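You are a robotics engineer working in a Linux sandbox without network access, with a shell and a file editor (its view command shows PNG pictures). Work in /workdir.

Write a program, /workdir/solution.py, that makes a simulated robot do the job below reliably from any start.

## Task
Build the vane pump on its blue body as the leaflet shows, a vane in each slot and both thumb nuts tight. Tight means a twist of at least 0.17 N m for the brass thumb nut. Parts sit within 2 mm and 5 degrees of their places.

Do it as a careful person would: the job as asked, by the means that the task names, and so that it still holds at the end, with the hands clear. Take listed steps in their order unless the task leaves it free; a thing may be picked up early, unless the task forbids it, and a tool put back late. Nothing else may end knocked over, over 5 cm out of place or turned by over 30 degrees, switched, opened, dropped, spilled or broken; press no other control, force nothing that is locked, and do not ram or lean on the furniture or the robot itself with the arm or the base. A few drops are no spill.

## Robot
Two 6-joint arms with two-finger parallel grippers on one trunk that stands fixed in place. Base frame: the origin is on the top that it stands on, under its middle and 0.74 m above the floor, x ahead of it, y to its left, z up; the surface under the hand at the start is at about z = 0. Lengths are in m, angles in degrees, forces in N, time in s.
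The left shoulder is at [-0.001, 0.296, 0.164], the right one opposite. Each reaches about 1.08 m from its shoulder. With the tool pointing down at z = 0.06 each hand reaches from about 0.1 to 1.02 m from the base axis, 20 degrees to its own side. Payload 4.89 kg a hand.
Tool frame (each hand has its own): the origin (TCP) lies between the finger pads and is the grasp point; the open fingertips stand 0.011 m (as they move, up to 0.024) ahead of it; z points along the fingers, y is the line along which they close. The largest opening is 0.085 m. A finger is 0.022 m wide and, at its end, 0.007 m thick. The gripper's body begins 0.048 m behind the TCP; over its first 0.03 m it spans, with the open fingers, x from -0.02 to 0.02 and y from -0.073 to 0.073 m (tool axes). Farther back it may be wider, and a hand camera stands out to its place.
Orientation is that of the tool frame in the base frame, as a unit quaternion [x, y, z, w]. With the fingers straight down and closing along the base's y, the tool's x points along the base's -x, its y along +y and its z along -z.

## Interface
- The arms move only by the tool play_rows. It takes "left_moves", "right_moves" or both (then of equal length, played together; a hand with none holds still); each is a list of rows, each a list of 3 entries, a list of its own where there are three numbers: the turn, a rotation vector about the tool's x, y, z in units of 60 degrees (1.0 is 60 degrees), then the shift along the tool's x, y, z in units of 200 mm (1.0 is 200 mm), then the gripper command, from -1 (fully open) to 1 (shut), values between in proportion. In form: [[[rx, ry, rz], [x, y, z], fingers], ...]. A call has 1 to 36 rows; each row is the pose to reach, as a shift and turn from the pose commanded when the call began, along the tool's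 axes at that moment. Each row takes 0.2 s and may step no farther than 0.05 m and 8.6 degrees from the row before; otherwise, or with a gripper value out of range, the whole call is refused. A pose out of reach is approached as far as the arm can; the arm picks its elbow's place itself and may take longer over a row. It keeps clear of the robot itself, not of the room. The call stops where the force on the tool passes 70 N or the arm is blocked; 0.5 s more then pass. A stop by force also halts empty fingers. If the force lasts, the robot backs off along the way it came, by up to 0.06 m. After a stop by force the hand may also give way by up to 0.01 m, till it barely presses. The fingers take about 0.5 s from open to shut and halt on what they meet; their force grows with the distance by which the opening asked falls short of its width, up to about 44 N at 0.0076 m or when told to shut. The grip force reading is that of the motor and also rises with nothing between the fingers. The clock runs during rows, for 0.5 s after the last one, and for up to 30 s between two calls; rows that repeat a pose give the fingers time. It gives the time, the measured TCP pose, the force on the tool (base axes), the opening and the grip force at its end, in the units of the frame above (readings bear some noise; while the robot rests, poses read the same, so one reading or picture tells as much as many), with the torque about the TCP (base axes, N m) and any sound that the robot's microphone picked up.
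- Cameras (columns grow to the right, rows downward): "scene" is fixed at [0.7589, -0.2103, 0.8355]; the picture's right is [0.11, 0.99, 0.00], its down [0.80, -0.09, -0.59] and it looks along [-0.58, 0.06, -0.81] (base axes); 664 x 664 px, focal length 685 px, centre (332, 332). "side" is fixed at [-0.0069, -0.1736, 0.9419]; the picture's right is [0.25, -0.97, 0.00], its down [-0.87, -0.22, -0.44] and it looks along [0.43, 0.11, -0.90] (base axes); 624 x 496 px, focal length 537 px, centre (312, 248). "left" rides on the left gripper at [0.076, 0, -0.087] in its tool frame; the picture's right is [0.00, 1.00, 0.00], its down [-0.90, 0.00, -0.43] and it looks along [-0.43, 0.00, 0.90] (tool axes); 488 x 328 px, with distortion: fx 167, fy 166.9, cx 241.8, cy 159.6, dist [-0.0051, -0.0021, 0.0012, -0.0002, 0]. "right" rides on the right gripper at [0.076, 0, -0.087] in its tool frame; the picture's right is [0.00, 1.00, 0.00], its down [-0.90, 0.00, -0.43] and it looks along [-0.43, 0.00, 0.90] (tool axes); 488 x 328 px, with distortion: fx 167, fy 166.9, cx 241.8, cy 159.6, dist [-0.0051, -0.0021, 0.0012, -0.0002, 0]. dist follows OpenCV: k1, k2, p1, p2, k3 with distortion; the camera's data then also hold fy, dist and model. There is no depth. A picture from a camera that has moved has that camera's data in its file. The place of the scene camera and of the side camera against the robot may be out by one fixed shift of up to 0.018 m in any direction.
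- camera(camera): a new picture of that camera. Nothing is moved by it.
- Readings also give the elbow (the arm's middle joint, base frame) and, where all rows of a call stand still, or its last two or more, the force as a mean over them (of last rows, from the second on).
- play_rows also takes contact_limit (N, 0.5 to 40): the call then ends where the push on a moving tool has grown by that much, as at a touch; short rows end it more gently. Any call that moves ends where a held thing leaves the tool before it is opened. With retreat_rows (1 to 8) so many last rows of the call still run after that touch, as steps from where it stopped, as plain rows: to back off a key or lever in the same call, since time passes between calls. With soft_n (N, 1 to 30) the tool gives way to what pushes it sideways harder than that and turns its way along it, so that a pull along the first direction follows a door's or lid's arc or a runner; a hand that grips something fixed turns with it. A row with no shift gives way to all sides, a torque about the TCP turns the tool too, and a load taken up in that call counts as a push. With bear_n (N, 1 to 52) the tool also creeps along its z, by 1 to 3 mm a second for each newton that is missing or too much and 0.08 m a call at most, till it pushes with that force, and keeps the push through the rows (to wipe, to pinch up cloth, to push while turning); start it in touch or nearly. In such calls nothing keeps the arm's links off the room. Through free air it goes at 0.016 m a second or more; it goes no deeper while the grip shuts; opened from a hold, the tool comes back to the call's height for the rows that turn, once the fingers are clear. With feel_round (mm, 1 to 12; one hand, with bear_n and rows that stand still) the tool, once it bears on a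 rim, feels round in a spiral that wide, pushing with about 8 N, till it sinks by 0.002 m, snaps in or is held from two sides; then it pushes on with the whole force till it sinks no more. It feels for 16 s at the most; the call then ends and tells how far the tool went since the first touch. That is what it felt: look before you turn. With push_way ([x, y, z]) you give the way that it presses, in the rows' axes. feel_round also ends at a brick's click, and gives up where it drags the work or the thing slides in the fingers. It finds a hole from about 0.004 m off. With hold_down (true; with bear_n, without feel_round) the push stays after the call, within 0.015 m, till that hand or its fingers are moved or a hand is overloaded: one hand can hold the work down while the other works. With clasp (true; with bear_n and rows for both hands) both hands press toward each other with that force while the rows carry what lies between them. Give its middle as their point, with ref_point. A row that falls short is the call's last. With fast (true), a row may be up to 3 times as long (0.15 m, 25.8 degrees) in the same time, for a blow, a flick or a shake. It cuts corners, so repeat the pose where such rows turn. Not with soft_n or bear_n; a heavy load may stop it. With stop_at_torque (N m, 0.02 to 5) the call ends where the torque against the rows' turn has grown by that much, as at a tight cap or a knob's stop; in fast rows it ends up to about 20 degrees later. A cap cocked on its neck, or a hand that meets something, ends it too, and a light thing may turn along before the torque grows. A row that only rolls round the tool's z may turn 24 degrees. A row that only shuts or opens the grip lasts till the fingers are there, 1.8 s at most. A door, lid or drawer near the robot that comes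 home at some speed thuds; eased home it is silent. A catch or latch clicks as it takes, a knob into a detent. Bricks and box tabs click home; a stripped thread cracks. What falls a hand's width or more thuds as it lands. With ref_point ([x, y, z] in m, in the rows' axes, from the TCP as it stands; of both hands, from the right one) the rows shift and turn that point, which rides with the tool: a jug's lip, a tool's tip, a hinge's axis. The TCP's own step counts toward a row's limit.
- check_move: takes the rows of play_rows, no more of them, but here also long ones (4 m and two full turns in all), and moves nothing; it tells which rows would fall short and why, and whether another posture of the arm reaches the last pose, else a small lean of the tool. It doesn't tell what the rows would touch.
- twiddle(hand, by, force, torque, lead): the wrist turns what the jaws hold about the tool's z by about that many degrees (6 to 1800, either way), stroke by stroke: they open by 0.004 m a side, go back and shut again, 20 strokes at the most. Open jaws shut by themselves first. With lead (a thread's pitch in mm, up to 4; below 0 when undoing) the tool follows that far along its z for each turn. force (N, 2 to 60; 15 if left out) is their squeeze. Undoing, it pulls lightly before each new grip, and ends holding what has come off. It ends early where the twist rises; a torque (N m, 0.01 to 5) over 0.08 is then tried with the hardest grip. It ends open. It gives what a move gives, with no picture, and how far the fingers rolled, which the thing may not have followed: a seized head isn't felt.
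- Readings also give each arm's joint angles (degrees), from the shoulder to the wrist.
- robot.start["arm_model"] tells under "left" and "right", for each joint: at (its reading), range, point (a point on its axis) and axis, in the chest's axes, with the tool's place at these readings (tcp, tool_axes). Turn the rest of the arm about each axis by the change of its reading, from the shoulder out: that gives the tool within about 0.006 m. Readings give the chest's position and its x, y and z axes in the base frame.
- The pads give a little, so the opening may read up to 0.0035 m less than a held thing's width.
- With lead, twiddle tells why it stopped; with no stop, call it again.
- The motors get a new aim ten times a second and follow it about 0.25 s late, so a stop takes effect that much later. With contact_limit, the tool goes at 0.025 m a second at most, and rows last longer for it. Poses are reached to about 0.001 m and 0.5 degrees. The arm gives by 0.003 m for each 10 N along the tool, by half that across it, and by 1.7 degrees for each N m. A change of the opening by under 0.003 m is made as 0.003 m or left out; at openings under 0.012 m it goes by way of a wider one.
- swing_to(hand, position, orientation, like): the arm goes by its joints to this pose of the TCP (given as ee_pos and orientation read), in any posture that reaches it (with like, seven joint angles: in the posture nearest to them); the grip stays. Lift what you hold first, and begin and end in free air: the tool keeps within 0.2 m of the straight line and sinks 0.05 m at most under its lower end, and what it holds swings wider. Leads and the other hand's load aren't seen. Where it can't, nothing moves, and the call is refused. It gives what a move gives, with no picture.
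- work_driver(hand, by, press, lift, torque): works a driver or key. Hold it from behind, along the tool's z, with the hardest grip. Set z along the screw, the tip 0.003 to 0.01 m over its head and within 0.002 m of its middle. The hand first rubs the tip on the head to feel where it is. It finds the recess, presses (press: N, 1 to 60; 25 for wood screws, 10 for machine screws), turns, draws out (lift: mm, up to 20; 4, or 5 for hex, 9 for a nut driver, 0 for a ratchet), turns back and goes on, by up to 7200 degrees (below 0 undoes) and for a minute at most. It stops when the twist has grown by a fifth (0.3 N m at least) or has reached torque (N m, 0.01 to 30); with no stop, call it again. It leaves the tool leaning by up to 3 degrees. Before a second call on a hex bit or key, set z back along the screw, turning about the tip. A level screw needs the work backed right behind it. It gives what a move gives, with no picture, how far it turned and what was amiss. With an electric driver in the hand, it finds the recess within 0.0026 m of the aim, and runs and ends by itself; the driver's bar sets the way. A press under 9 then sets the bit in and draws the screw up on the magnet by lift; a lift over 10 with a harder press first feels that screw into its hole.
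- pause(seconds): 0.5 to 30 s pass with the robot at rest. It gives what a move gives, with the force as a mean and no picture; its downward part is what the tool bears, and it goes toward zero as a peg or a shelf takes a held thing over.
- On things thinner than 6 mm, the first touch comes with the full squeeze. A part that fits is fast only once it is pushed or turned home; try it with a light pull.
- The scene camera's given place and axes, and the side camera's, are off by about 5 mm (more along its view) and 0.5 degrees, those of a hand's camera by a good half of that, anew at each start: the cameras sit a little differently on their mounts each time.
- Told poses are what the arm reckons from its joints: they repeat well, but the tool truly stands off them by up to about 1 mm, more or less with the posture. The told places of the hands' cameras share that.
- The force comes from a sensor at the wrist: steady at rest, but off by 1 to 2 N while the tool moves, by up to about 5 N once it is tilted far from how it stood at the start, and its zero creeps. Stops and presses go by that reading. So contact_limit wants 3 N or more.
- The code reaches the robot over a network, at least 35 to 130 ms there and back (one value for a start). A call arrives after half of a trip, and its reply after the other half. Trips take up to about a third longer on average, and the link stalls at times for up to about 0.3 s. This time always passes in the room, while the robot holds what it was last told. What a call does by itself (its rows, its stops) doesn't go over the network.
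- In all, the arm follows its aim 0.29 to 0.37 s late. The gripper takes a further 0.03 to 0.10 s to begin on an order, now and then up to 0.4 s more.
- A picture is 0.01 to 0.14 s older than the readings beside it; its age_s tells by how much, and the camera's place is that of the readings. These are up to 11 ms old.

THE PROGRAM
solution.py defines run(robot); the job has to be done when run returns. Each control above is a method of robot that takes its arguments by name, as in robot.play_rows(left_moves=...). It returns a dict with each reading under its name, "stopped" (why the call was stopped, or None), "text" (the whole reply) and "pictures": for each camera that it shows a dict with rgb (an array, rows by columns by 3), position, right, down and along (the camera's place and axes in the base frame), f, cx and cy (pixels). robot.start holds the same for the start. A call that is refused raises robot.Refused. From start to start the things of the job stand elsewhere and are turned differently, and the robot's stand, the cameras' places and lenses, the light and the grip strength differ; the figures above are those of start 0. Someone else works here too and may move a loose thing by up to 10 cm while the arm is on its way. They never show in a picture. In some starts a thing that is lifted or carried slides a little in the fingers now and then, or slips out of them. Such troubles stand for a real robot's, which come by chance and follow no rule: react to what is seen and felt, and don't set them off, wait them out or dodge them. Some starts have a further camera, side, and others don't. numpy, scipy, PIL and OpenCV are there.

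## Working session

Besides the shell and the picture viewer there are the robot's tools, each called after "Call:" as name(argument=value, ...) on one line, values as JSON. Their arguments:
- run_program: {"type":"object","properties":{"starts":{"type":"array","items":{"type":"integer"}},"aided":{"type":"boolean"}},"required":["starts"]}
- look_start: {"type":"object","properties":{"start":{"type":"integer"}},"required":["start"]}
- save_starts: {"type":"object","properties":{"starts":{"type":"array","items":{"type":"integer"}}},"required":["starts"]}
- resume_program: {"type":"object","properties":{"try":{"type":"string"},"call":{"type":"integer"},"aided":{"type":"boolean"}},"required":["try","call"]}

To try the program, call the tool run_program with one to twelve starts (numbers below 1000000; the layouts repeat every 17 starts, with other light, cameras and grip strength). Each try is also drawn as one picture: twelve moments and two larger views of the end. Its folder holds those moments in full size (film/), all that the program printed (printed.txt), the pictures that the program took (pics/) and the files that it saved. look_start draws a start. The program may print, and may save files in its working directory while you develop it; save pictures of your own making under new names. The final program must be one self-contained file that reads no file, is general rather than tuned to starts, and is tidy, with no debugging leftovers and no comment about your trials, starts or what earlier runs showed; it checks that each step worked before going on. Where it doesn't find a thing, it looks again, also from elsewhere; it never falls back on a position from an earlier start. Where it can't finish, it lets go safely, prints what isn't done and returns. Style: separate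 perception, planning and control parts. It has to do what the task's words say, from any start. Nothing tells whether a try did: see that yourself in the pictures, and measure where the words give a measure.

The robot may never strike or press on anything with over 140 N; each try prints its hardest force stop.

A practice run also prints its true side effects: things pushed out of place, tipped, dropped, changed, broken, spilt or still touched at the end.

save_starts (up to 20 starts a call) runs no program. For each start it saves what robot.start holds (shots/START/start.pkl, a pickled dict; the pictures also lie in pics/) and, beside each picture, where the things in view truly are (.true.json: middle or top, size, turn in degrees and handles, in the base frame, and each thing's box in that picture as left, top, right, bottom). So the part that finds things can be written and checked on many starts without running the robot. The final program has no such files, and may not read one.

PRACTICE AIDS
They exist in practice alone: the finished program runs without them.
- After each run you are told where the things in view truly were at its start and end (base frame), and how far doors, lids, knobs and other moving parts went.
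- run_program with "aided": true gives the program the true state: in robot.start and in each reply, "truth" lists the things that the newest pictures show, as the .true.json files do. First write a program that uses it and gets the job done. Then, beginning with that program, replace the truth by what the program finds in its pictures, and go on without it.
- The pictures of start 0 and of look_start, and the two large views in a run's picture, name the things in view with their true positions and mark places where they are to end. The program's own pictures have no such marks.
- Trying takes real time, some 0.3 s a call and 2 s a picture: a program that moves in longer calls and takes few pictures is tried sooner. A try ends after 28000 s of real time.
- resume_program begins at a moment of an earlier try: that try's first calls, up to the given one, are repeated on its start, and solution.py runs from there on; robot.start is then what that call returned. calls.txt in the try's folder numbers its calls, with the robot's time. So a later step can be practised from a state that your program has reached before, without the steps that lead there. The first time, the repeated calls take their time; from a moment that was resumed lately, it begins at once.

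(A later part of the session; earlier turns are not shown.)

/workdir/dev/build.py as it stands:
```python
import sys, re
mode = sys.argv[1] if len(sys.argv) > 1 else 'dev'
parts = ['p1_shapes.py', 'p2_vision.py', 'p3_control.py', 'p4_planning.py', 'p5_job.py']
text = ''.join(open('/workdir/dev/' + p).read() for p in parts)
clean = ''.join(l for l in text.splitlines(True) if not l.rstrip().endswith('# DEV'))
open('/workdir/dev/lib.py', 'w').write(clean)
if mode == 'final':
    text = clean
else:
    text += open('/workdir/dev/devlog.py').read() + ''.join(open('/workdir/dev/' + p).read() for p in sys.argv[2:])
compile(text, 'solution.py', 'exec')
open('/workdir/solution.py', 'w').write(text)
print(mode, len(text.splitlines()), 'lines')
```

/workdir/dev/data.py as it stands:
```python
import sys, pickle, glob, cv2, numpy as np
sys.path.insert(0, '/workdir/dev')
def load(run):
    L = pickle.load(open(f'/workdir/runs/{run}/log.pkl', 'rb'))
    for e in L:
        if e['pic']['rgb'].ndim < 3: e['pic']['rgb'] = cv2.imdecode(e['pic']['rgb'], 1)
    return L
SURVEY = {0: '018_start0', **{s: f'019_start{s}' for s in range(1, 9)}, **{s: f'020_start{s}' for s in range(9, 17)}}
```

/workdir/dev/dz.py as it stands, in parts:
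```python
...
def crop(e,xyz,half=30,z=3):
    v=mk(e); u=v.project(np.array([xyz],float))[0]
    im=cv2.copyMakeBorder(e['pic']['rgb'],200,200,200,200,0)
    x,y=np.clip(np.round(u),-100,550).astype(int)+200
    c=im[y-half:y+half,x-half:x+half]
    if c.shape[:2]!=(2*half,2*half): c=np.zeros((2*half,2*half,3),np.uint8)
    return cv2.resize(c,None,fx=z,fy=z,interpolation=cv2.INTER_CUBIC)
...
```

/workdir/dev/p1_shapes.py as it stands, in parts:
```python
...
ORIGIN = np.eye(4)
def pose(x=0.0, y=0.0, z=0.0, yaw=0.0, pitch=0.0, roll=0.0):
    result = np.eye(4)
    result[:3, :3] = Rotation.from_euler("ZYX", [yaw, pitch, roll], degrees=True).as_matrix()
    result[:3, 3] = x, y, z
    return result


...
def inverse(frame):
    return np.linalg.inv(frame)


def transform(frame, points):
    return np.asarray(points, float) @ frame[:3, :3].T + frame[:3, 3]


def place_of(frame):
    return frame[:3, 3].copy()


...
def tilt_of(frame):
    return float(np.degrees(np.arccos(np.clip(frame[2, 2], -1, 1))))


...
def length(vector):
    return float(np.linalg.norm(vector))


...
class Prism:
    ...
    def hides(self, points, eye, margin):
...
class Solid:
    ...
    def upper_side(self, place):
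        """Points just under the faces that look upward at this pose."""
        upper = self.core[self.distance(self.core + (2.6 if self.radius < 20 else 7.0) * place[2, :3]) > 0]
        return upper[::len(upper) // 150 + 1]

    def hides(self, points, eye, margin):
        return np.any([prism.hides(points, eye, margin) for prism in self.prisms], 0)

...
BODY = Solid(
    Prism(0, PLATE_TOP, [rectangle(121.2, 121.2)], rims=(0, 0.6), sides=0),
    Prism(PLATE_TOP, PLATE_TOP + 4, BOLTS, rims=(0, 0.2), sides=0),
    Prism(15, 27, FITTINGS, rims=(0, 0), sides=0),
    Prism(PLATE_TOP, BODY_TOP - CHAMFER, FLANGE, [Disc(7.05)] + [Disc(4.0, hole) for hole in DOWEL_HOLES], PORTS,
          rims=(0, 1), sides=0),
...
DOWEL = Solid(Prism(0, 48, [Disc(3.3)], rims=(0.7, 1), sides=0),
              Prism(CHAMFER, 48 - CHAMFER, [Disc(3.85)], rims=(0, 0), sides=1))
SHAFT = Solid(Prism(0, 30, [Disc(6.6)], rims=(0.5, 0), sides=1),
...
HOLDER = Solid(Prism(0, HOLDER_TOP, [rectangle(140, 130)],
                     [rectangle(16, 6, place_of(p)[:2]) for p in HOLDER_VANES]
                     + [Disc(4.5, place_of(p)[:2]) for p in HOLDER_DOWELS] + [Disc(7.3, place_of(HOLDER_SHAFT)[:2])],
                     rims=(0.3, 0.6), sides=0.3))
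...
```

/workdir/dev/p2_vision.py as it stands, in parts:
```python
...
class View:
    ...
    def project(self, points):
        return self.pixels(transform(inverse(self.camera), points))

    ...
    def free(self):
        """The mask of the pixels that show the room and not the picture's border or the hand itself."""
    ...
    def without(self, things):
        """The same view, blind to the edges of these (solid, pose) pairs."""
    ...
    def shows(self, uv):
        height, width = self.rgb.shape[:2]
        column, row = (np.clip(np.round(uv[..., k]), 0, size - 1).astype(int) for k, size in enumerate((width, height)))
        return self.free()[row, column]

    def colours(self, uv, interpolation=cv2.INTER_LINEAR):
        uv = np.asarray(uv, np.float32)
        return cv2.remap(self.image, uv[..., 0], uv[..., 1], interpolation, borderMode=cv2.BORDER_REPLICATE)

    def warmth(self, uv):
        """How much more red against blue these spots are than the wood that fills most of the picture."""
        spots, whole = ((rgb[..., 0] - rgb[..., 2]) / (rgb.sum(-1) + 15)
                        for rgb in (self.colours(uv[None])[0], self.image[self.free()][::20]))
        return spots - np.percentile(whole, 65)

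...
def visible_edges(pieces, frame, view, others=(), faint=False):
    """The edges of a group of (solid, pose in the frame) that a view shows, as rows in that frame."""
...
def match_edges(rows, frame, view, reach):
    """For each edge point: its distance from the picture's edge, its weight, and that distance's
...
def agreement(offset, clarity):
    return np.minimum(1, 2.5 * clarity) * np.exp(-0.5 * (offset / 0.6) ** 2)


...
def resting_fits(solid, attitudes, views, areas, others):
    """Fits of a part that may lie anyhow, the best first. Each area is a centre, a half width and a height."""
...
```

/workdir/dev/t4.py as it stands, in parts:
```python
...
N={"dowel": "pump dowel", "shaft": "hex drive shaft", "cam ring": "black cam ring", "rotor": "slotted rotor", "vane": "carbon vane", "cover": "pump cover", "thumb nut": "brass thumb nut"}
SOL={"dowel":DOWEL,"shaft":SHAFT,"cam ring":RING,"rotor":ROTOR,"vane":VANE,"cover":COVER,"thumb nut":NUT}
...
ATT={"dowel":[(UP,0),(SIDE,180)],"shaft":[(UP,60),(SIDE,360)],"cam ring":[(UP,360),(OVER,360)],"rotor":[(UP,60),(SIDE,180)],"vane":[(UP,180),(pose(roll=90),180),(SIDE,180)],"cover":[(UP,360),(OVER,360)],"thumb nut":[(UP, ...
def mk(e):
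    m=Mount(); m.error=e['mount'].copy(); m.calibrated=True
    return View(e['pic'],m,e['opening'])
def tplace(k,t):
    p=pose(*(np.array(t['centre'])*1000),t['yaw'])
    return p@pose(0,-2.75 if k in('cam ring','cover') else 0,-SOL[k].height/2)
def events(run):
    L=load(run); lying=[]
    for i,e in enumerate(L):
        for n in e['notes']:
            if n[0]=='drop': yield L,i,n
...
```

```bash
cd /workdir/dev && sed -i 's/\[Disc(3.85)\], rims=(0, 0), sides=1/[Disc(3.85)], rims=(0.4, 0), sides=1/' p1_shapes.py && python build.py final && (python t4.py 029_start2 029_start5 029_start9 > /tmp/o1.txt 2>&1 &) ; cd /workdir/dev; python t4.py 029_start12 029_start14 029_start15 > /tmp/o2.txt 2>&1; sleep 20; cat /tmp/o1.txt /tmp/o2.txt | cut -c1-170
```

```text
final 1838 lines
start2 28 thumb nut [412 -19  11] 0 dist 50 | true 0.77 n143 e0.9 tilt0 | false 0.30 n163 [405. -17.  10.] t0 5s 
start2 34 thumb nut [504 110  11] 180 dist 242 | true None | false 0.09 n196 [293. 202.  50.] t180 5s <<<<
start2 40 cam ring [ 86 168  13] 0 dist 42 | true 0.68 n1322 e0.5 tilt0 | false 0.17 n1326 [ 94. 180.  13.] t0 6s 
     slots [0.53]
start2 46 vane [170  15  18] 0 dist 49 | true 0.53 n70 e0.7 tilt0 | false 0.31 n119 [37. 61.  2.] t90 5s 
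     slots [0.66]
start2 52 vane [211  59  18] 0 dist 1 | true 0.66 n69 e0.7 tilt0 | false 0.34 n71 [241. 154.  15.] t90 5s 
     slots [0.04]
start2 58 dowel [248 -22  18] 90 dist 67 | true 0.37 n67 e1.3 tilt90 | false 0.28 n72 [244. -14.  18.] t90 5s 
     slots [0.6]
start2 64 vane [204 -37  18] 1 dist 0 | true 0.60 n69 e0.5 tilt0 | false 0.36 n103 [238. -12.  27.] t0 5s 
     slots [0.35]
start2 69 shaft [257   9  53] 0 dist 2 | true 0.35 n113 e1.9 tilt0 | false 0.35 n128 [256.  10.  62.] t0 7s 
     slots [0.63, 0.04]
start2 75 dowel [260  57  29] 0 dist 2 | true 0.63 n50 e1.3 tilt0 | false 0.23 n59 [258.  59.  38.] t0 5s 
start5 28 thumb nut [279  28  51] 0 dist 48 | true 0.72 n193 e2.0 tilt0 | false 0.27 n192 [280.  20.  50.] t0 5s 
start5 34 thumb nut [384  18  11] 0 dist 40 | true 0.73 n196 e1.4 tilt0 | false 0.10 n192 [322.  92.  50.] t0 6s 
start5 40 rotor [182 287  13] 0 dist 1 | true 0.86 n700 e1.6 tilt0 | false 0.27 n87 [269.  95.  59.] t4 7s 
     slots [0.04]
start5 46 vane [200  -1   7] 90 dist 46 | true 0.74 n69 e0.9 tilt90 | false 0.41 n103 [239. -11.  20.] t0 6s 
     slots [0.04, 0.67]
start5 52 vane [ 208 -145   18] 0 dist 1 | true 0.67 n69 e1.4 tilt0 | false 0.40 n73 [272. -13.  22.] t19 4s 
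     slots [0.0]
start5 58 dowel [248  15  12] 90 dist 7 | true None | false 0.37 n72 [252.   8.  11.] t90 4s <<<<
     slots [0.06, 0.74]
start5 64 vane [ 215 -193   18] 0 dist 1 | true 0.74 n69 e1.6 tilt0 | false 0.41 n80 [233.  -6.  20.] t0 4s 
     slots [0.61]
start5 69 shaft [ 294 -134   53] 0 dist 2 | true 0.61 n113 e1.4 tilt0 | false 0.40 n97 [285. -14.  15.] t90 5s 
     slots [0.71, 0.05]
start5 75 dowel [286 -86  29] 0 dist 1 | true 0.71 n49 e0.9 tilt0 | false 0.45 n48 [249.   8.  11.] t90 4s 
start9 28 thumb nut [159  -8  11] 0 dist 2 | true 0.84 n198 e1.7 tilt0 | false 0.29 n148 [196.  15.  51.] t90 6s 
start9 34 thumb nut [337 -28  11] 90 dist 22 | true 0.48 n124 e1.0 tilt90 | false 0.47 n133 [330. -33.  11.] t90 5s 
start9 40 cam ring [135 123  13] 0 dist 43 | true 0.79 n1325 e1.1 tilt0 | false 0.20 n747 [-5.  3. 13.] t0 8s 
     slots [0.07]
start9 46 vane [ 186 -226   27] 0 dist 37 | true 0.85 n90 e0.8 tilt0 | false 0.48 n77 [  16. -362.   13.] t0 6s 
     slots [0.07, 0.01]
start9 52 vane [190 -75   3] 90 dist 70 | true 0.79 n110 e0.6 tilt90 | false 0.45 n58 [148. 121.  13.] t0 6s 
     slots [0.05]
start9 58 dowel [213 -66  10] 75 dist 33 | true 0.26 n78 e1.4 tilt90 | false 0.33 n72 [209. -50.  44.] t90 5s <<<<
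     slots [0.08]
start9 63 shaft [284 -80   7] 90 dist 42 | true 0.38 n143 e0.7 tilt90 | false 0.33 n126 [265. -80.   8.] t90 7s 
     slots [0.59, 0.04]
start9 69 dowel [ 266 -174   29] 0 dist 1 | true 0.59 n49 e0.6 tilt0 | false 0.46 n47 [ 436. -202.    4.] t90 4s 
start12 28 thumb nut [297  40  51] 0 dist 46 | true 0.71 n194 e0.9 tilt0 | false 0.14 n125 [248.  84.  46.] t92 5s 
start12 34 thumb nut [ 338 -141   11] 0 dist 2 | true 0.68 n199 e1.6 tilt0 | false 0.20 n149 [ 249. -161.   25.] t90 5s 
start12 40 cover [139 104  13] 0 dist 36 | true 0.81 n1060 e0.9 tilt0 | false 0.23 n1064 [154. 128.  12.] t0 7s 
     slots [0.02]
start12 49 vane [179 -29   3] 90 dist 46 | true 0.76 n111 e1.6 tilt90 | false 0.41 n60 [297.  44.  42.] t90 6s 
     slots [0.2]
start12 55 dowel [197 -78  18] 90 dist 73 | true 0.43 n76 e1.1 tilt90 | false 0.29 n75 [191. -83.  18.] t90 5s 
     slots [0.09, 0.72]
start12 61 vane [128 -64  18] 0 dist 2 | true 0.72 n69 e1.5 tilt0 | false 0.48 n70 [-39. -22.   7.] t90 7s 
     slots [0.05]
start12 66 shaft [223 -90  62] 0 dist 36 | true 0.62 n131 e1.4 tilt0 | false 0.19 n89 [176.  28.  48.] t0 7s 
start14 31 thumb nut [ 385 -302   11] 0 dist 1 | true 0.80 n197 e0.8 tilt0 | false 0.29 n196 [ 259. -434.   10.] t0 5s 
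start14 37 rotor [ 86 274  13] 0 dist 3 | true 0.79 n683 e0.7 tilt0 | false 0.71 n167 [-56. 442.  26.] t90 4s 
     slots [0.65]
start14 43 vane [ 170 -235   18] 0 dist 97 | true 0.65 n55 e1.0 tilt0 | false 0.38 n73 [ 109. -475.   13.] t0 4s 
     slots [0.04]
start14 49 vane [ 189 -195    3] 90 dist 76 | true 0.69 n103 e1.0 tilt90 | false 0.49 n105 [ 253. -110.   13.] t4 6s 
     slots [0.68]
start14 55 dowel [ 284 -295   29] 0 dist 1 | true 0.68 n49 e1.0 tilt0 | false 0.37 n54 [ 125. -368.   22.] t10 4s 
     slots [0.02, 0.57]
start14 61 vane [ 239 -312   18] 0 dist 1 | true 0.57 n69 e1.4 tilt0 | false 0.44 n77 [ 332. -108.   10.] t90 5s 
     slots [0.05]
start14 66 shaft [ 350 -198    7] 90 dist 87 | true 0.38 n135 e0.9 tilt90 | false 0.30 n142 [ 337. -209.    8.] t90 6s 
     slots [0.72]
start14 72 dowel [ 251 -205   29] 0 dist 1 | true 0.72 n49 e0.7 tilt0 | false 0.29 n59 [ 252. -205.   38.] t0 4s 
start15 28 thumb nut [450 -63  11] 0 dist 167 | true 0.79 n129 e0.9 tilt0 | false 0.36 n128 [444. -57.  10.] t0 5s 
start15 34 thumb nut [396 -13  11] 0 dist 44 | true 0.84 n194 e1.5 tilt0 | false [] 5s 
start15 40 cam ring [161 248  13] 0 dist 51 | true 0.78 n1311 e1.8 tilt0 | false 0.19 n693 [238.  46.  53.] t0 7s 
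     slots [0.77]
start15 46 vane [174 -93  18] 0 dist 68 | true 0.77 n72 e1.2 tilt0 | false 0.45 n106 [265. -10.  16.] t6 6s 
     slots [0.07]
start15 52 vane [268 -24   3] 90 dist 62 | true 0.82 n108 e1.7 tilt90 | false 0.65 n54 [263. -17.   2.] t90 5s 
     slots [0.73]
start15 58 dowel [ 258 -112   29] 0 dist 2 | true 0.73 n49 e1.4 tilt0 | false 0.35 n60 [ 258. -111.   38.] t0 3s 
     slots [0.07, 0.02]
start15 64 vane [232 -46   3] 90 dist 87 | true 0.76 n111 e2.0 tilt90 | false 0.33 n100 [265.  36.  53.] t0 6s 
     slots [0.56]
start15 69 shaft [ 247 -159   53] 0 dist 2 | true 0.56 n115 e1.5 tilt0 | false 0.41 n128 [ 248. -158.   62.] t0 5s 
     slots [0.02]
start15 75 dowel [ 238 -194   38] 0 dist 60 | true 0.67 n63 e1.0 tilt0 | false 0.36 n46 [267.   9.  11.] t90 3s 
```

```bash
cd /workdir/dev && cat > t11.py <<'EOF'
from t4 import *
def feats(solid, place, views, others, blinded):
    def tally(pictures, oth):
        t=np.zeros((2,2))
        for view in pictures:
            rows=visible_edges([(solid,ORIGIN)],place,view,oth)
            if len(rows):
                off,w,c,*_=match_edges(rows,place,view,1.2); a=agreement(off,c); s=abs(rows[:,5])>.5
                for g,m in enumerate((~s,s)): t[g]+=w[m]@a[m],w[m].sum()
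        return t
    W=[];B=[];BL=[]
    for view in views:
        points = transform(place, solid.upper_side(place))
        points = points[view.shows(view.project(points))]
        for other, at in others:
            if len(points):
                points = points[~other.hides(transform(inverse(at), points), transform(inverse(at), view.eye), 0)]
        if len(points):
            uv=view.project(points); W.append(view.warmth(uv)); rgb=view.colours(uv[None])[0]
            B.append(rgb.sum(-1)/np.percentile(view.image[view.free()][::20].sum(-1),65))
    return dict(bl=tally(blinded,others),full=tally(views,others),alone=tally(views,[]),W=W,B=B,n=len(views))
out=[]
for run in sys.argv[2:]:
    lying=[]
    for L,i,(_,k,first,spot,body,holder) in events(run):
        views=[mk(e) for e in L[first:i+1]]
        if not views or not L[i]['truth']: continue
        before=[t for t in L[first-1]['truth'] or [] if t['name']==N[k]]
        now=[t for t in L[i]['truth'] if t['name']==N[k]]
        moved=max(now,key=lambda t:min([length(np.array(t['centre'])-b['centre']) for b in before] or [1]))
        others=[(BODY,body),(HOLDER,holder)]+lying
        for kk,nn in N.items():
            others+=[(SOL[kk],tplace(kk,t)) for t in L[i]['truth'] if t['name']==nn and t is not moved and t['tilt']<4]
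        areas=[(spot,170,0),(place_of(holder)[:2],85,14),(place_of(body)[:2],70,7.5),(place_of(body)[:2],55,40)]
        c=np.array(moved['centre'])*1000
        g=None
        for kind in {k,'dowel','vane','shaft'}:
            fits=resting_fits(SOL[kind],ATT[kind],views,areas,others)
            err=lambda f: length(transform(f.pose,SOL[kind].middle+[0,2.75*(k in('cam ring','cover')),0])-c)
            bl=[v.without(others) for v in views]
            good=[f for f in fits if err(f)<4.5 and kind==k][:1]
            bad=[f for f in fits if err(f)>=30+SOL[k].radius+SOL[k].height/2 and f.pose[0,3]>70][:6]
            for lab,fs in ((1,good),(0,bad)):
                for f in fs: out.append(dict(run=run,first=first,kind=kind,lab=lab,pose=f.pose,score=f.score,**feats(SOL[kind],f.pose,views,others,bl)))
            if good: g=good[0]
        if g and moved['tilt']>=4: lying.append((SOL[k],g.pose))
pickle.dump(out,open(sys.argv[1],'wb'))
EOF
(SW=0.6 python t11.py /tmp/f1.pkl 029_start2 029_start5 029_start9 > /tmp/o1.txt 2>&1 &) ; SW=0.6 python t11.py /tmp/f2.pkl 029_start12 029_start14 029_start15 > /tmp/o2.txt 2>&1; sleep 30; cat /tmp/o1.txt /tmp/o2.txt; ls -la /tmp/f?.pkl
```

```text
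-rw-r--r-- 1 agent agent 1087549 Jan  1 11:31 /tmp/f2.pkl
```

```bash
cd /workdir/dev && sleep 45; ls -la /tmp/f?.pkl; cat > t12.py <<'EOF'
from t4 import *
D=pickle.load(open('/tmp/f1.pkl','rb'))+pickle.load(open('/tmp/f2.pkl','rb'))
def line(d):
    r=lambda t,g:f"{t[g,0]/max(t[g,1],1e-6):.2f}/{t[g,1]:.0f}"
    W=np.concatenate(d['W']) if d['W'] else np.zeros(1);B=np.concatenate(d['B']) if d['B'] else np.zeros(1)
    return f"{d['run'][9:]} {d['first']} {d['kind']} {transform(d['pose'],SOL[d['kind']].middle).round().astype(int)} t{tilt_of(d['pose']):.0f} s{d['score']:.2f} rim {r(d['bl'],0)} side {r(d['bl'],1)} full {d['full'][:,1].round()} alone {d['alone'][:,1].round()} grey {(W<-.05).mean():.2f} B {np.percentile(B,[20,50,80]).round(2)}"
if __name__=='__main__':
  for kind in ('dowel','shaft','vane'):
    print(kind)
    for d in D:
        if d['kind']==kind and d['lab'] and (kind=='vane' or tilt_of(d['pose'])>30 or d['first']>66): print(' T',line(d))
    for d in sorted([d for d in D if d['kind']==kind and not d['lab']],key=lambda d:-d['score'])[:16]: print(' F',line(d))
EOF
python t12.py
```

```text
-rw-r--r-- 1 agent agent 1299218 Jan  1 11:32 /tmp/f1.pkl
-rw-r--r-- 1 agent agent 1087549 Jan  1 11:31 /tmp/f2.pkl
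dowel
 T 2 58 dowel [247 -22  18] t90 s0.41 rim 0.29/42 side 0.55/59 full [42. 83.] alone [ 50. 111.] grey 0.92 B [0.78 1.01 1.23]
 T 9 58 dowel [213 -67  11] t90 s0.29 rim 0.18/44 side 0.37/104 full [ 44. 113.] alone [ 44. 113.] grey 0.88 B [0.84 1.07 1.36]
 T 9 69 dowel [ 267 -175   25] t3 s0.40 rim 0.80/25 side 0.26/2 full [47. 14.] alone [55. 17.] grey 1.00 B [1.15 1.3  1.84]
 T 12 55 dowel [196 -77  18] t90 s0.54 rim 0.19/16 side 0.63/105 full [ 44. 107.] alone [ 44. 107.] grey 0.94 B [0.91 1.24 1.43]
 T 14 72 dowel [ 253 -206   27] t3 s0.34 rim 0.80/22 side 0.31/2 full [47. 13.] alone [55. 15.] grey 1.00 B [1.2  1.48 1.59]
 T 15 75 dowel [ 239 -193   38] t0 s0.69 rim 0.65/42 side 0.84/20 full [53. 33.] alone [55. 37.] grey 1.00 B [0.95 1.13 1.36]
 F 14 31 dowel [ 523 -215    8] t82 s0.65 rim 0.57/22 side 0.78/61 full [22. 61.] alone [22. 61.] grey 1.00 B [1.33 1.35 1.37]
 F 9 34 dowel [455 -76   4] t90 s0.64 rim 0.07/27 side 0.98/76 full [27. 76.] alone [27. 76.] grey 1.00 B [1.26 1.31 1.36]
 F 5 75 dowel [253   8  11] t90 s0.62 rim 0.03/9 side 0.83/58 full [27. 66.] alone [27. 76.] grey 1.00 B [0.5  0.55 0.62]
 F 14 31 dowel [ 526 -215    4] t90 s0.62 rim 0.46/26 side 0.73/59 full [26. 59.] alone [26. 59.] grey 1.00 B [1.32 1.35 1.38]
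 F 9 34 dowel [ 433 -219    4] t90 s0.62 rim 0.28/38 side 0.92/69 full [38. 69.] alone [38. 69.] grey 1.00 B [1.18 1.23 1.28]
 F 9 34 dowel [ 437 -197    4] t90 s0.62 rim 0.19/37 side 0.99/70 full [37. 70.] alone [37. 70.] grey 1.00 B [1.22 1.27 1.32]
 F 5 34 dowel [503  10   4] t90 s0.60 rim 0.04/27 side 0.94/76 full [27. 76.] alone [27. 76.] grey 1.00 B [1.14 1.2  1.25]
 F 9 34 dowel [455 -72   4] t90 s0.59 rim 0.08/28 side 0.98/76 full [28. 76.] alone [28. 76.] grey 1.00 B [1.26 1.31 1.36]
 F 12 34 dowel [ 474 -237    4] t90 s0.59 rim 0.30/34 side 0.82/74 full [34. 74.] alone [34. 74.] grey 1.00 B [1.12 1.26 1.45]
 F 15 28 dowel [517  33   4] t90 s0.58 rim 0.07/28 side 0.89/76 full [28. 76.] alone [28. 76.] grey 1.00 B [1.16 1.23 1.31]
 F 9 69 dowel [ 436 -202    4] t90 s0.58 rim 0.14/26 side 0.83/73 full [26. 73.] alone [26. 73.] grey 1.00 B [1.17 1.21 1.25]
 F 15 28 dowel [515  18   4] t90 s0.57 rim 0.06/31 side 0.92/76 full [31. 76.] alone [31. 76.] grey 1.00 B [1.15 1.21 1.28]
 F 15 28 dowel [518  49   4] t90 s0.56 rim 0.10/30 side 0.87/76 full [30. 76.] alone [30. 76.] grey 1.00 B [1.17 1.25 1.31]
 F 15 28 dowel [517  41   4] t90 s0.56 rim 0.06/29 side 0.87/76 full [29. 76.] alone [29. 76.] grey 1.00 B [1.17 1.25 1.31]
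 F 5 75 dowel [249   8  11] t90 s0.55 rim 0.23/27 side 0.81/58 full [28. 66.] alone [28. 75.] grey 1.00 B [0.51 0.55 0.63]
 F 9 69 dowel [ 435 -210    4] t90 s0.55 rim 0.11/26 side 0.83/67 full [26. 67.] alone [26. 67.] grey 1.00 B [1.17 1.21 1.24]
shaft
 T 2 69 shaft [256   9  50] t2 s0.56 rim 0.64/76 side 0.41/21 full [106.  28.] alone [116.  28.] grey 0.93 B [0.66 1.09 1.56]
 T 9 63 shaft [284 -80   8] t90 s0.41 rim 0.26/66 side 0.47/259 full [ 66. 259.] alone [ 66. 259.] grey 0.87 B [0.73 1.06 1.63]
 T 14 66 shaft [ 350 -197    8] t90 s0.42 rim 0.24/58 side 0.49/255 full [ 58. 255.] alone [ 58. 255.] grey 0.96 B [0.91 1.19 1.39]
 F 9 34 shaft [ 443 -124    8] t90 s0.47 rim 0.09/51 side 0.67/160 full [ 51. 160.] alone [ 51. 160.] grey 0.92 B [1.22 1.29 1.35]
 F 14 31 shaft [ 514 -193    8] t90 s0.46 rim 0.33/40 side 0.55/106 full [ 40. 106.] alone [ 40. 106.] grey 0.91 B [1.23 1.35 1.41]
 F 9 34 shaft [ 440 -146    8] t90 s0.46 rim 0.12/60 side 0.66/167 full [ 60. 167.] alone [ 60. 167.] grey 0.93 B [1.23 1.3  1.34]
 F 5 69 shaft [285 -14  15] t90 s0.45 rim 0.32/23 side 0.62/103 full [ 46. 168.] alone [ 46. 168.] grey 0.90 B [0.52 0.76 0.87]
 F 5 34 shaft [499  -7   8] t90 s0.44 rim 0.06/36 side 0.58/166 full [ 36. 166.] alone [ 36. 166.] grey 0.98 B [1.08 1.17 1.24]
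 F 5 69 shaft [299 -12  15] t90 s0.43 rim 0.14/10 side 0.60/113 full [ 37. 171.] alone [ 37. 171.] grey 0.97 B [0.62 0.74 0.87]
 F 5 34 shaft [502 -44   8] t90 s0.43 rim 0.09/37 side 0.58/137 full [ 37. 137.] alone [ 37. 137.] grey 1.00 B [0.53 1.09 1.28]
 F 9 34 shaft [ 446 -102    8] t90 s0.43 rim 0.07/47 side 0.59/169 full [ 47. 169.] alone [ 47. 169.] grey 0.83 B [1.06 1.28 1.35]
 F 15 28 shaft [515  18   8] t90 s0.42 rim 0.12/46 side 0.55/169 full [ 46. 169.] alone [ 46. 169.] grey 0.99 B [0.62 1.12 1.24]
 F 15 28 shaft [514   5   8] t90 s0.41 rim 0.06/38 side 0.55/158 full [ 38. 158.] alone [ 38. 158.] grey 1.00 B [0.86 1.17 1.26]
 F 15 28 shaft [512 -19   8] t90 s0.40 rim 0.11/37 side 0.53/134 full [ 37. 134.] alone [ 37. 134.] grey 1.00 B [0.62 1.11 1.24]
 F 5 34 shaft [502 -34   8] t90 s0.39 rim 0.13/51 side 0.54/146 full [ 51. 146.] alone [ 51. 146.] grey 1.00 B [0.69 1.13 1.3 ]
 F 12 34 shaft [ 486 -164    8] t90 s0.39 rim 0.06/36 side 0.51/162 full [ 36. 162.] alone [ 36. 162.] grey 1.00 B [0.63 1.09 1.25]
 F 15 28 shaft [517  36   8] t90 s0.38 rim 0.01/41 side 0.54/170 full [ 41. 170.] alone [ 41. 170.] grey 1.00 B [0.81 1.17 1.26]
 F 5 64 shaft [251   5  15] t90 s0.38 rim 0.03/15 side 0.48/110 full [ 34. 142.] alone [ 38. 151.] grey 0.88 B [0.45 0.61 1.08]
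 F 15 34 shaft [517  48   9] t87 s0.38 rim 0.19/39 side 0.53/152 full [ 39. 152.] alone [ 39. 152.] grey 1.00 B [1.11 1.2  1.33]
vane
 T 5 46 vane [199  -2   7] t90 s0.77 rim 0.68/39 side 0.83/98 full [39. 98.] alone [39. 98.] grey 1.00 B [0.45 0.49 0.54]
 T 5 52 vane [ 210 -142   16] t90 s0.17 rim 0.09/56 side 0.74/63 full [76. 99.] alone [76. 99.] grey 0.23 B [0.58 0.83 1.06]
 T 5 64 vane [ 216 -189   16] t90 s0.14 rim 0.03/51 side 0.55/79 full [76. 99.] alone [76. 99.] grey 0.25 B [0.58 0.86 1.07]
 T 9 46 vane [ 186 -227   27] t0 s0.84 rim 0.87/68 side 0.68/15 full [84. 18.] alone [99. 21.] grey 0.97 B [0.47 0.59 0.61]
 T 9 52 vane [190 -75   2] t90 s0.81 rim 0.75/81 side 0.88/95 full [81. 95.] alone [81. 95.] grey 0.99 B [0.55 0.62 0.64]
 T 12 49 vane [180 -28   2] t90 s0.76 rim 0.76/78 side 0.75/103 full [ 78. 109.] alone [ 78. 109.] grey 1.00 B [0.5  0.55 0.64]
 T 12 61 vane [129 -63  16] t90 s0.21 rim 0.55/68 side 0.16/64 full [68. 99.] alone [68. 99.] grey 0.23 B [0.62 0.8  0.94]
 T 14 49 vane [ 190 -195    2] t90 s0.70 rim 0.67/75 side 0.76/67 full [78. 86.] alone [82. 96.] grey 0.98 B [0.49 0.55 0.58]
 T 15 52 vane [269 -23   2] t90 s0.82 rim 0.87/76 side 0.86/99 full [76. 99.] alone [76. 99.] grey 1.00 B [0.48 0.57 0.66]
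 T 15 64 vane [233 -44   2] t90 s0.77 rim 0.73/82 side 0.83/96 full [82. 96.] alone [82. 96.] grey 0.99 B [0.52 0.54 0.67]
 F 5 75 vane [246  13  15] t91 s0.68 rim 0.26/11 side 0.93/54 full [23. 67.] alone [23. 67.] grey 1.00 B [1.35 1.48 1.63]
 F 15 34 vane [529  15   7] t90 s0.55 rim 0.58/33 side 0.64/35 full [33. 35.] alone [33. 35.] grey 0.94 B [0.43 0.43 0.5 ]
 F 5 46 vane [244  51  15] t90 s0.54 rim 0.55/9 side 0.54/65 full [20. 82.] alone [54. 95.] grey 1.00 B [0.58 0.65 0.74]
 F 2 75 vane [252 -24  28] t7 s0.53 rim 0.68/40 side 0.67/15 full [64. 28.] alone [96. 53.] grey 0.68 B [0.57 1.01 1.31]
 F 5 46 vane [243  53  15] t90 s0.52 rim 0.45/13 side 0.55/66 full [24. 88.] alone [54. 95.] grey 1.00 B [0.57 0.63 0.71]
 F 14 31 vane [ 538 -239   13] t0 s0.51 rim 0.61/61 side 0.58/52 full [61. 52.] alone [61. 52.] grey 0.50 B [0.63 0.77 0.89]
 F 14 31 vane [ 538 -239   13] t0 s0.51 rim 0.60/61 side 0.58/52 full [61. 52.] alone [61. 52.] grey 0.50 B [0.62 0.77 0.89]
 F 5 28 vane [148  51   9] t94 s0.50 rim 0.29/16 side 0.69/62 full [17. 67.] alone [44. 77.] grey 0.59 B [0.5  0.56 0.64]
 F 15 34 vane [533  15   2] t90 s0.50 rim 0.56/34 side 0.40/35 full [34. 35.] alone [34. 35.] grey 0.91 B [0.43 0.43 0.45]
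 F 15 75 vane [277  66  42] t90 s0.50 rim 0.45/32 side 0.58/34 full [37. 41.] alone [37. 41.] grey 1.00 B [1.18 1.35 1.51]
 F 15 34 vane [531  -9   2] t90 s0.49 rim 0.43/28 side 0.58/33 full [28. 33.] alone [28. 33.] grey 0.68 B [0.42 0.43 0.52]
 F 5 75 vane [240   9  15] t90 s0.48 rim 0.15/31 side 0.90/41 full [40. 55.] alone [40. 65.] grey 1.00 B [1.11 1.34 1.56]
 F 5 46 vane [244  51  14] t88 s0.48 rim 0.68/8 side 0.63/48 full [19. 64.] alone [50. 96.] grey 1.00 B [0.58 0.65 0.73]
 F 5 75 vane [176  32  13] t0 s0.48 rim 0.61/35 side 0.02/11 full [41. 12.] alone [62. 46.] grey 0.62 B [0.65 0.71 0.77]
 F 5 75 vane [248   9  15] t90 s0.47 rim 0.05/28 side 0.90/47 full [39. 61.] alone [40. 66.] grey 1.00 B [1.09 1.32 1.5 ]
 F 14 49 vane [ 253 -110   13] t4 s0.47 rim 0.58/68 side 0.14/14 full [99. 20.] alone [99. 20.] grey 0.73 B [0.78 0.82 0.86]
```

```bash
cd /workdir/dev && cat > t13.py <<'EOF'
from t12 import *
from dz import crop
Ls={}; rows_=[]
for d in D:
    if d['lab'] and d['kind'] in('dowel','shaft') and tilt_of(d['pose'])>30:
        L=Ls.setdefault(d['run'],load(d['run'])); ims=[]
        for e in L[d['first']:d['first']+3]:
            v=mk(e); mid=transform(d['pose'],SOL[d['kind']].middle)
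            c=crop(e,mid,36,4).copy(); u0=np.clip(np.round(v.project(mid[None])[0]),-100,550)
            rows=visible_edges([(SOL[d['kind']],ORIGIN)],d['pose'],v)
            for u in v.project(transform(d['pose'],rows[::2,:3])):
                cv2.circle(c,tuple(np.round((u-u0+36+.375)*4).astype(int).tolist()),1,(255,0,0),-1)
            ims.append(c)
        rows_.append(np.hstack(ims))
cv2.imwrite('/tmp/a.png',np.vstack(rows_)[...,::-1])
EOF
python t13.py
```

```text
(no output)
```

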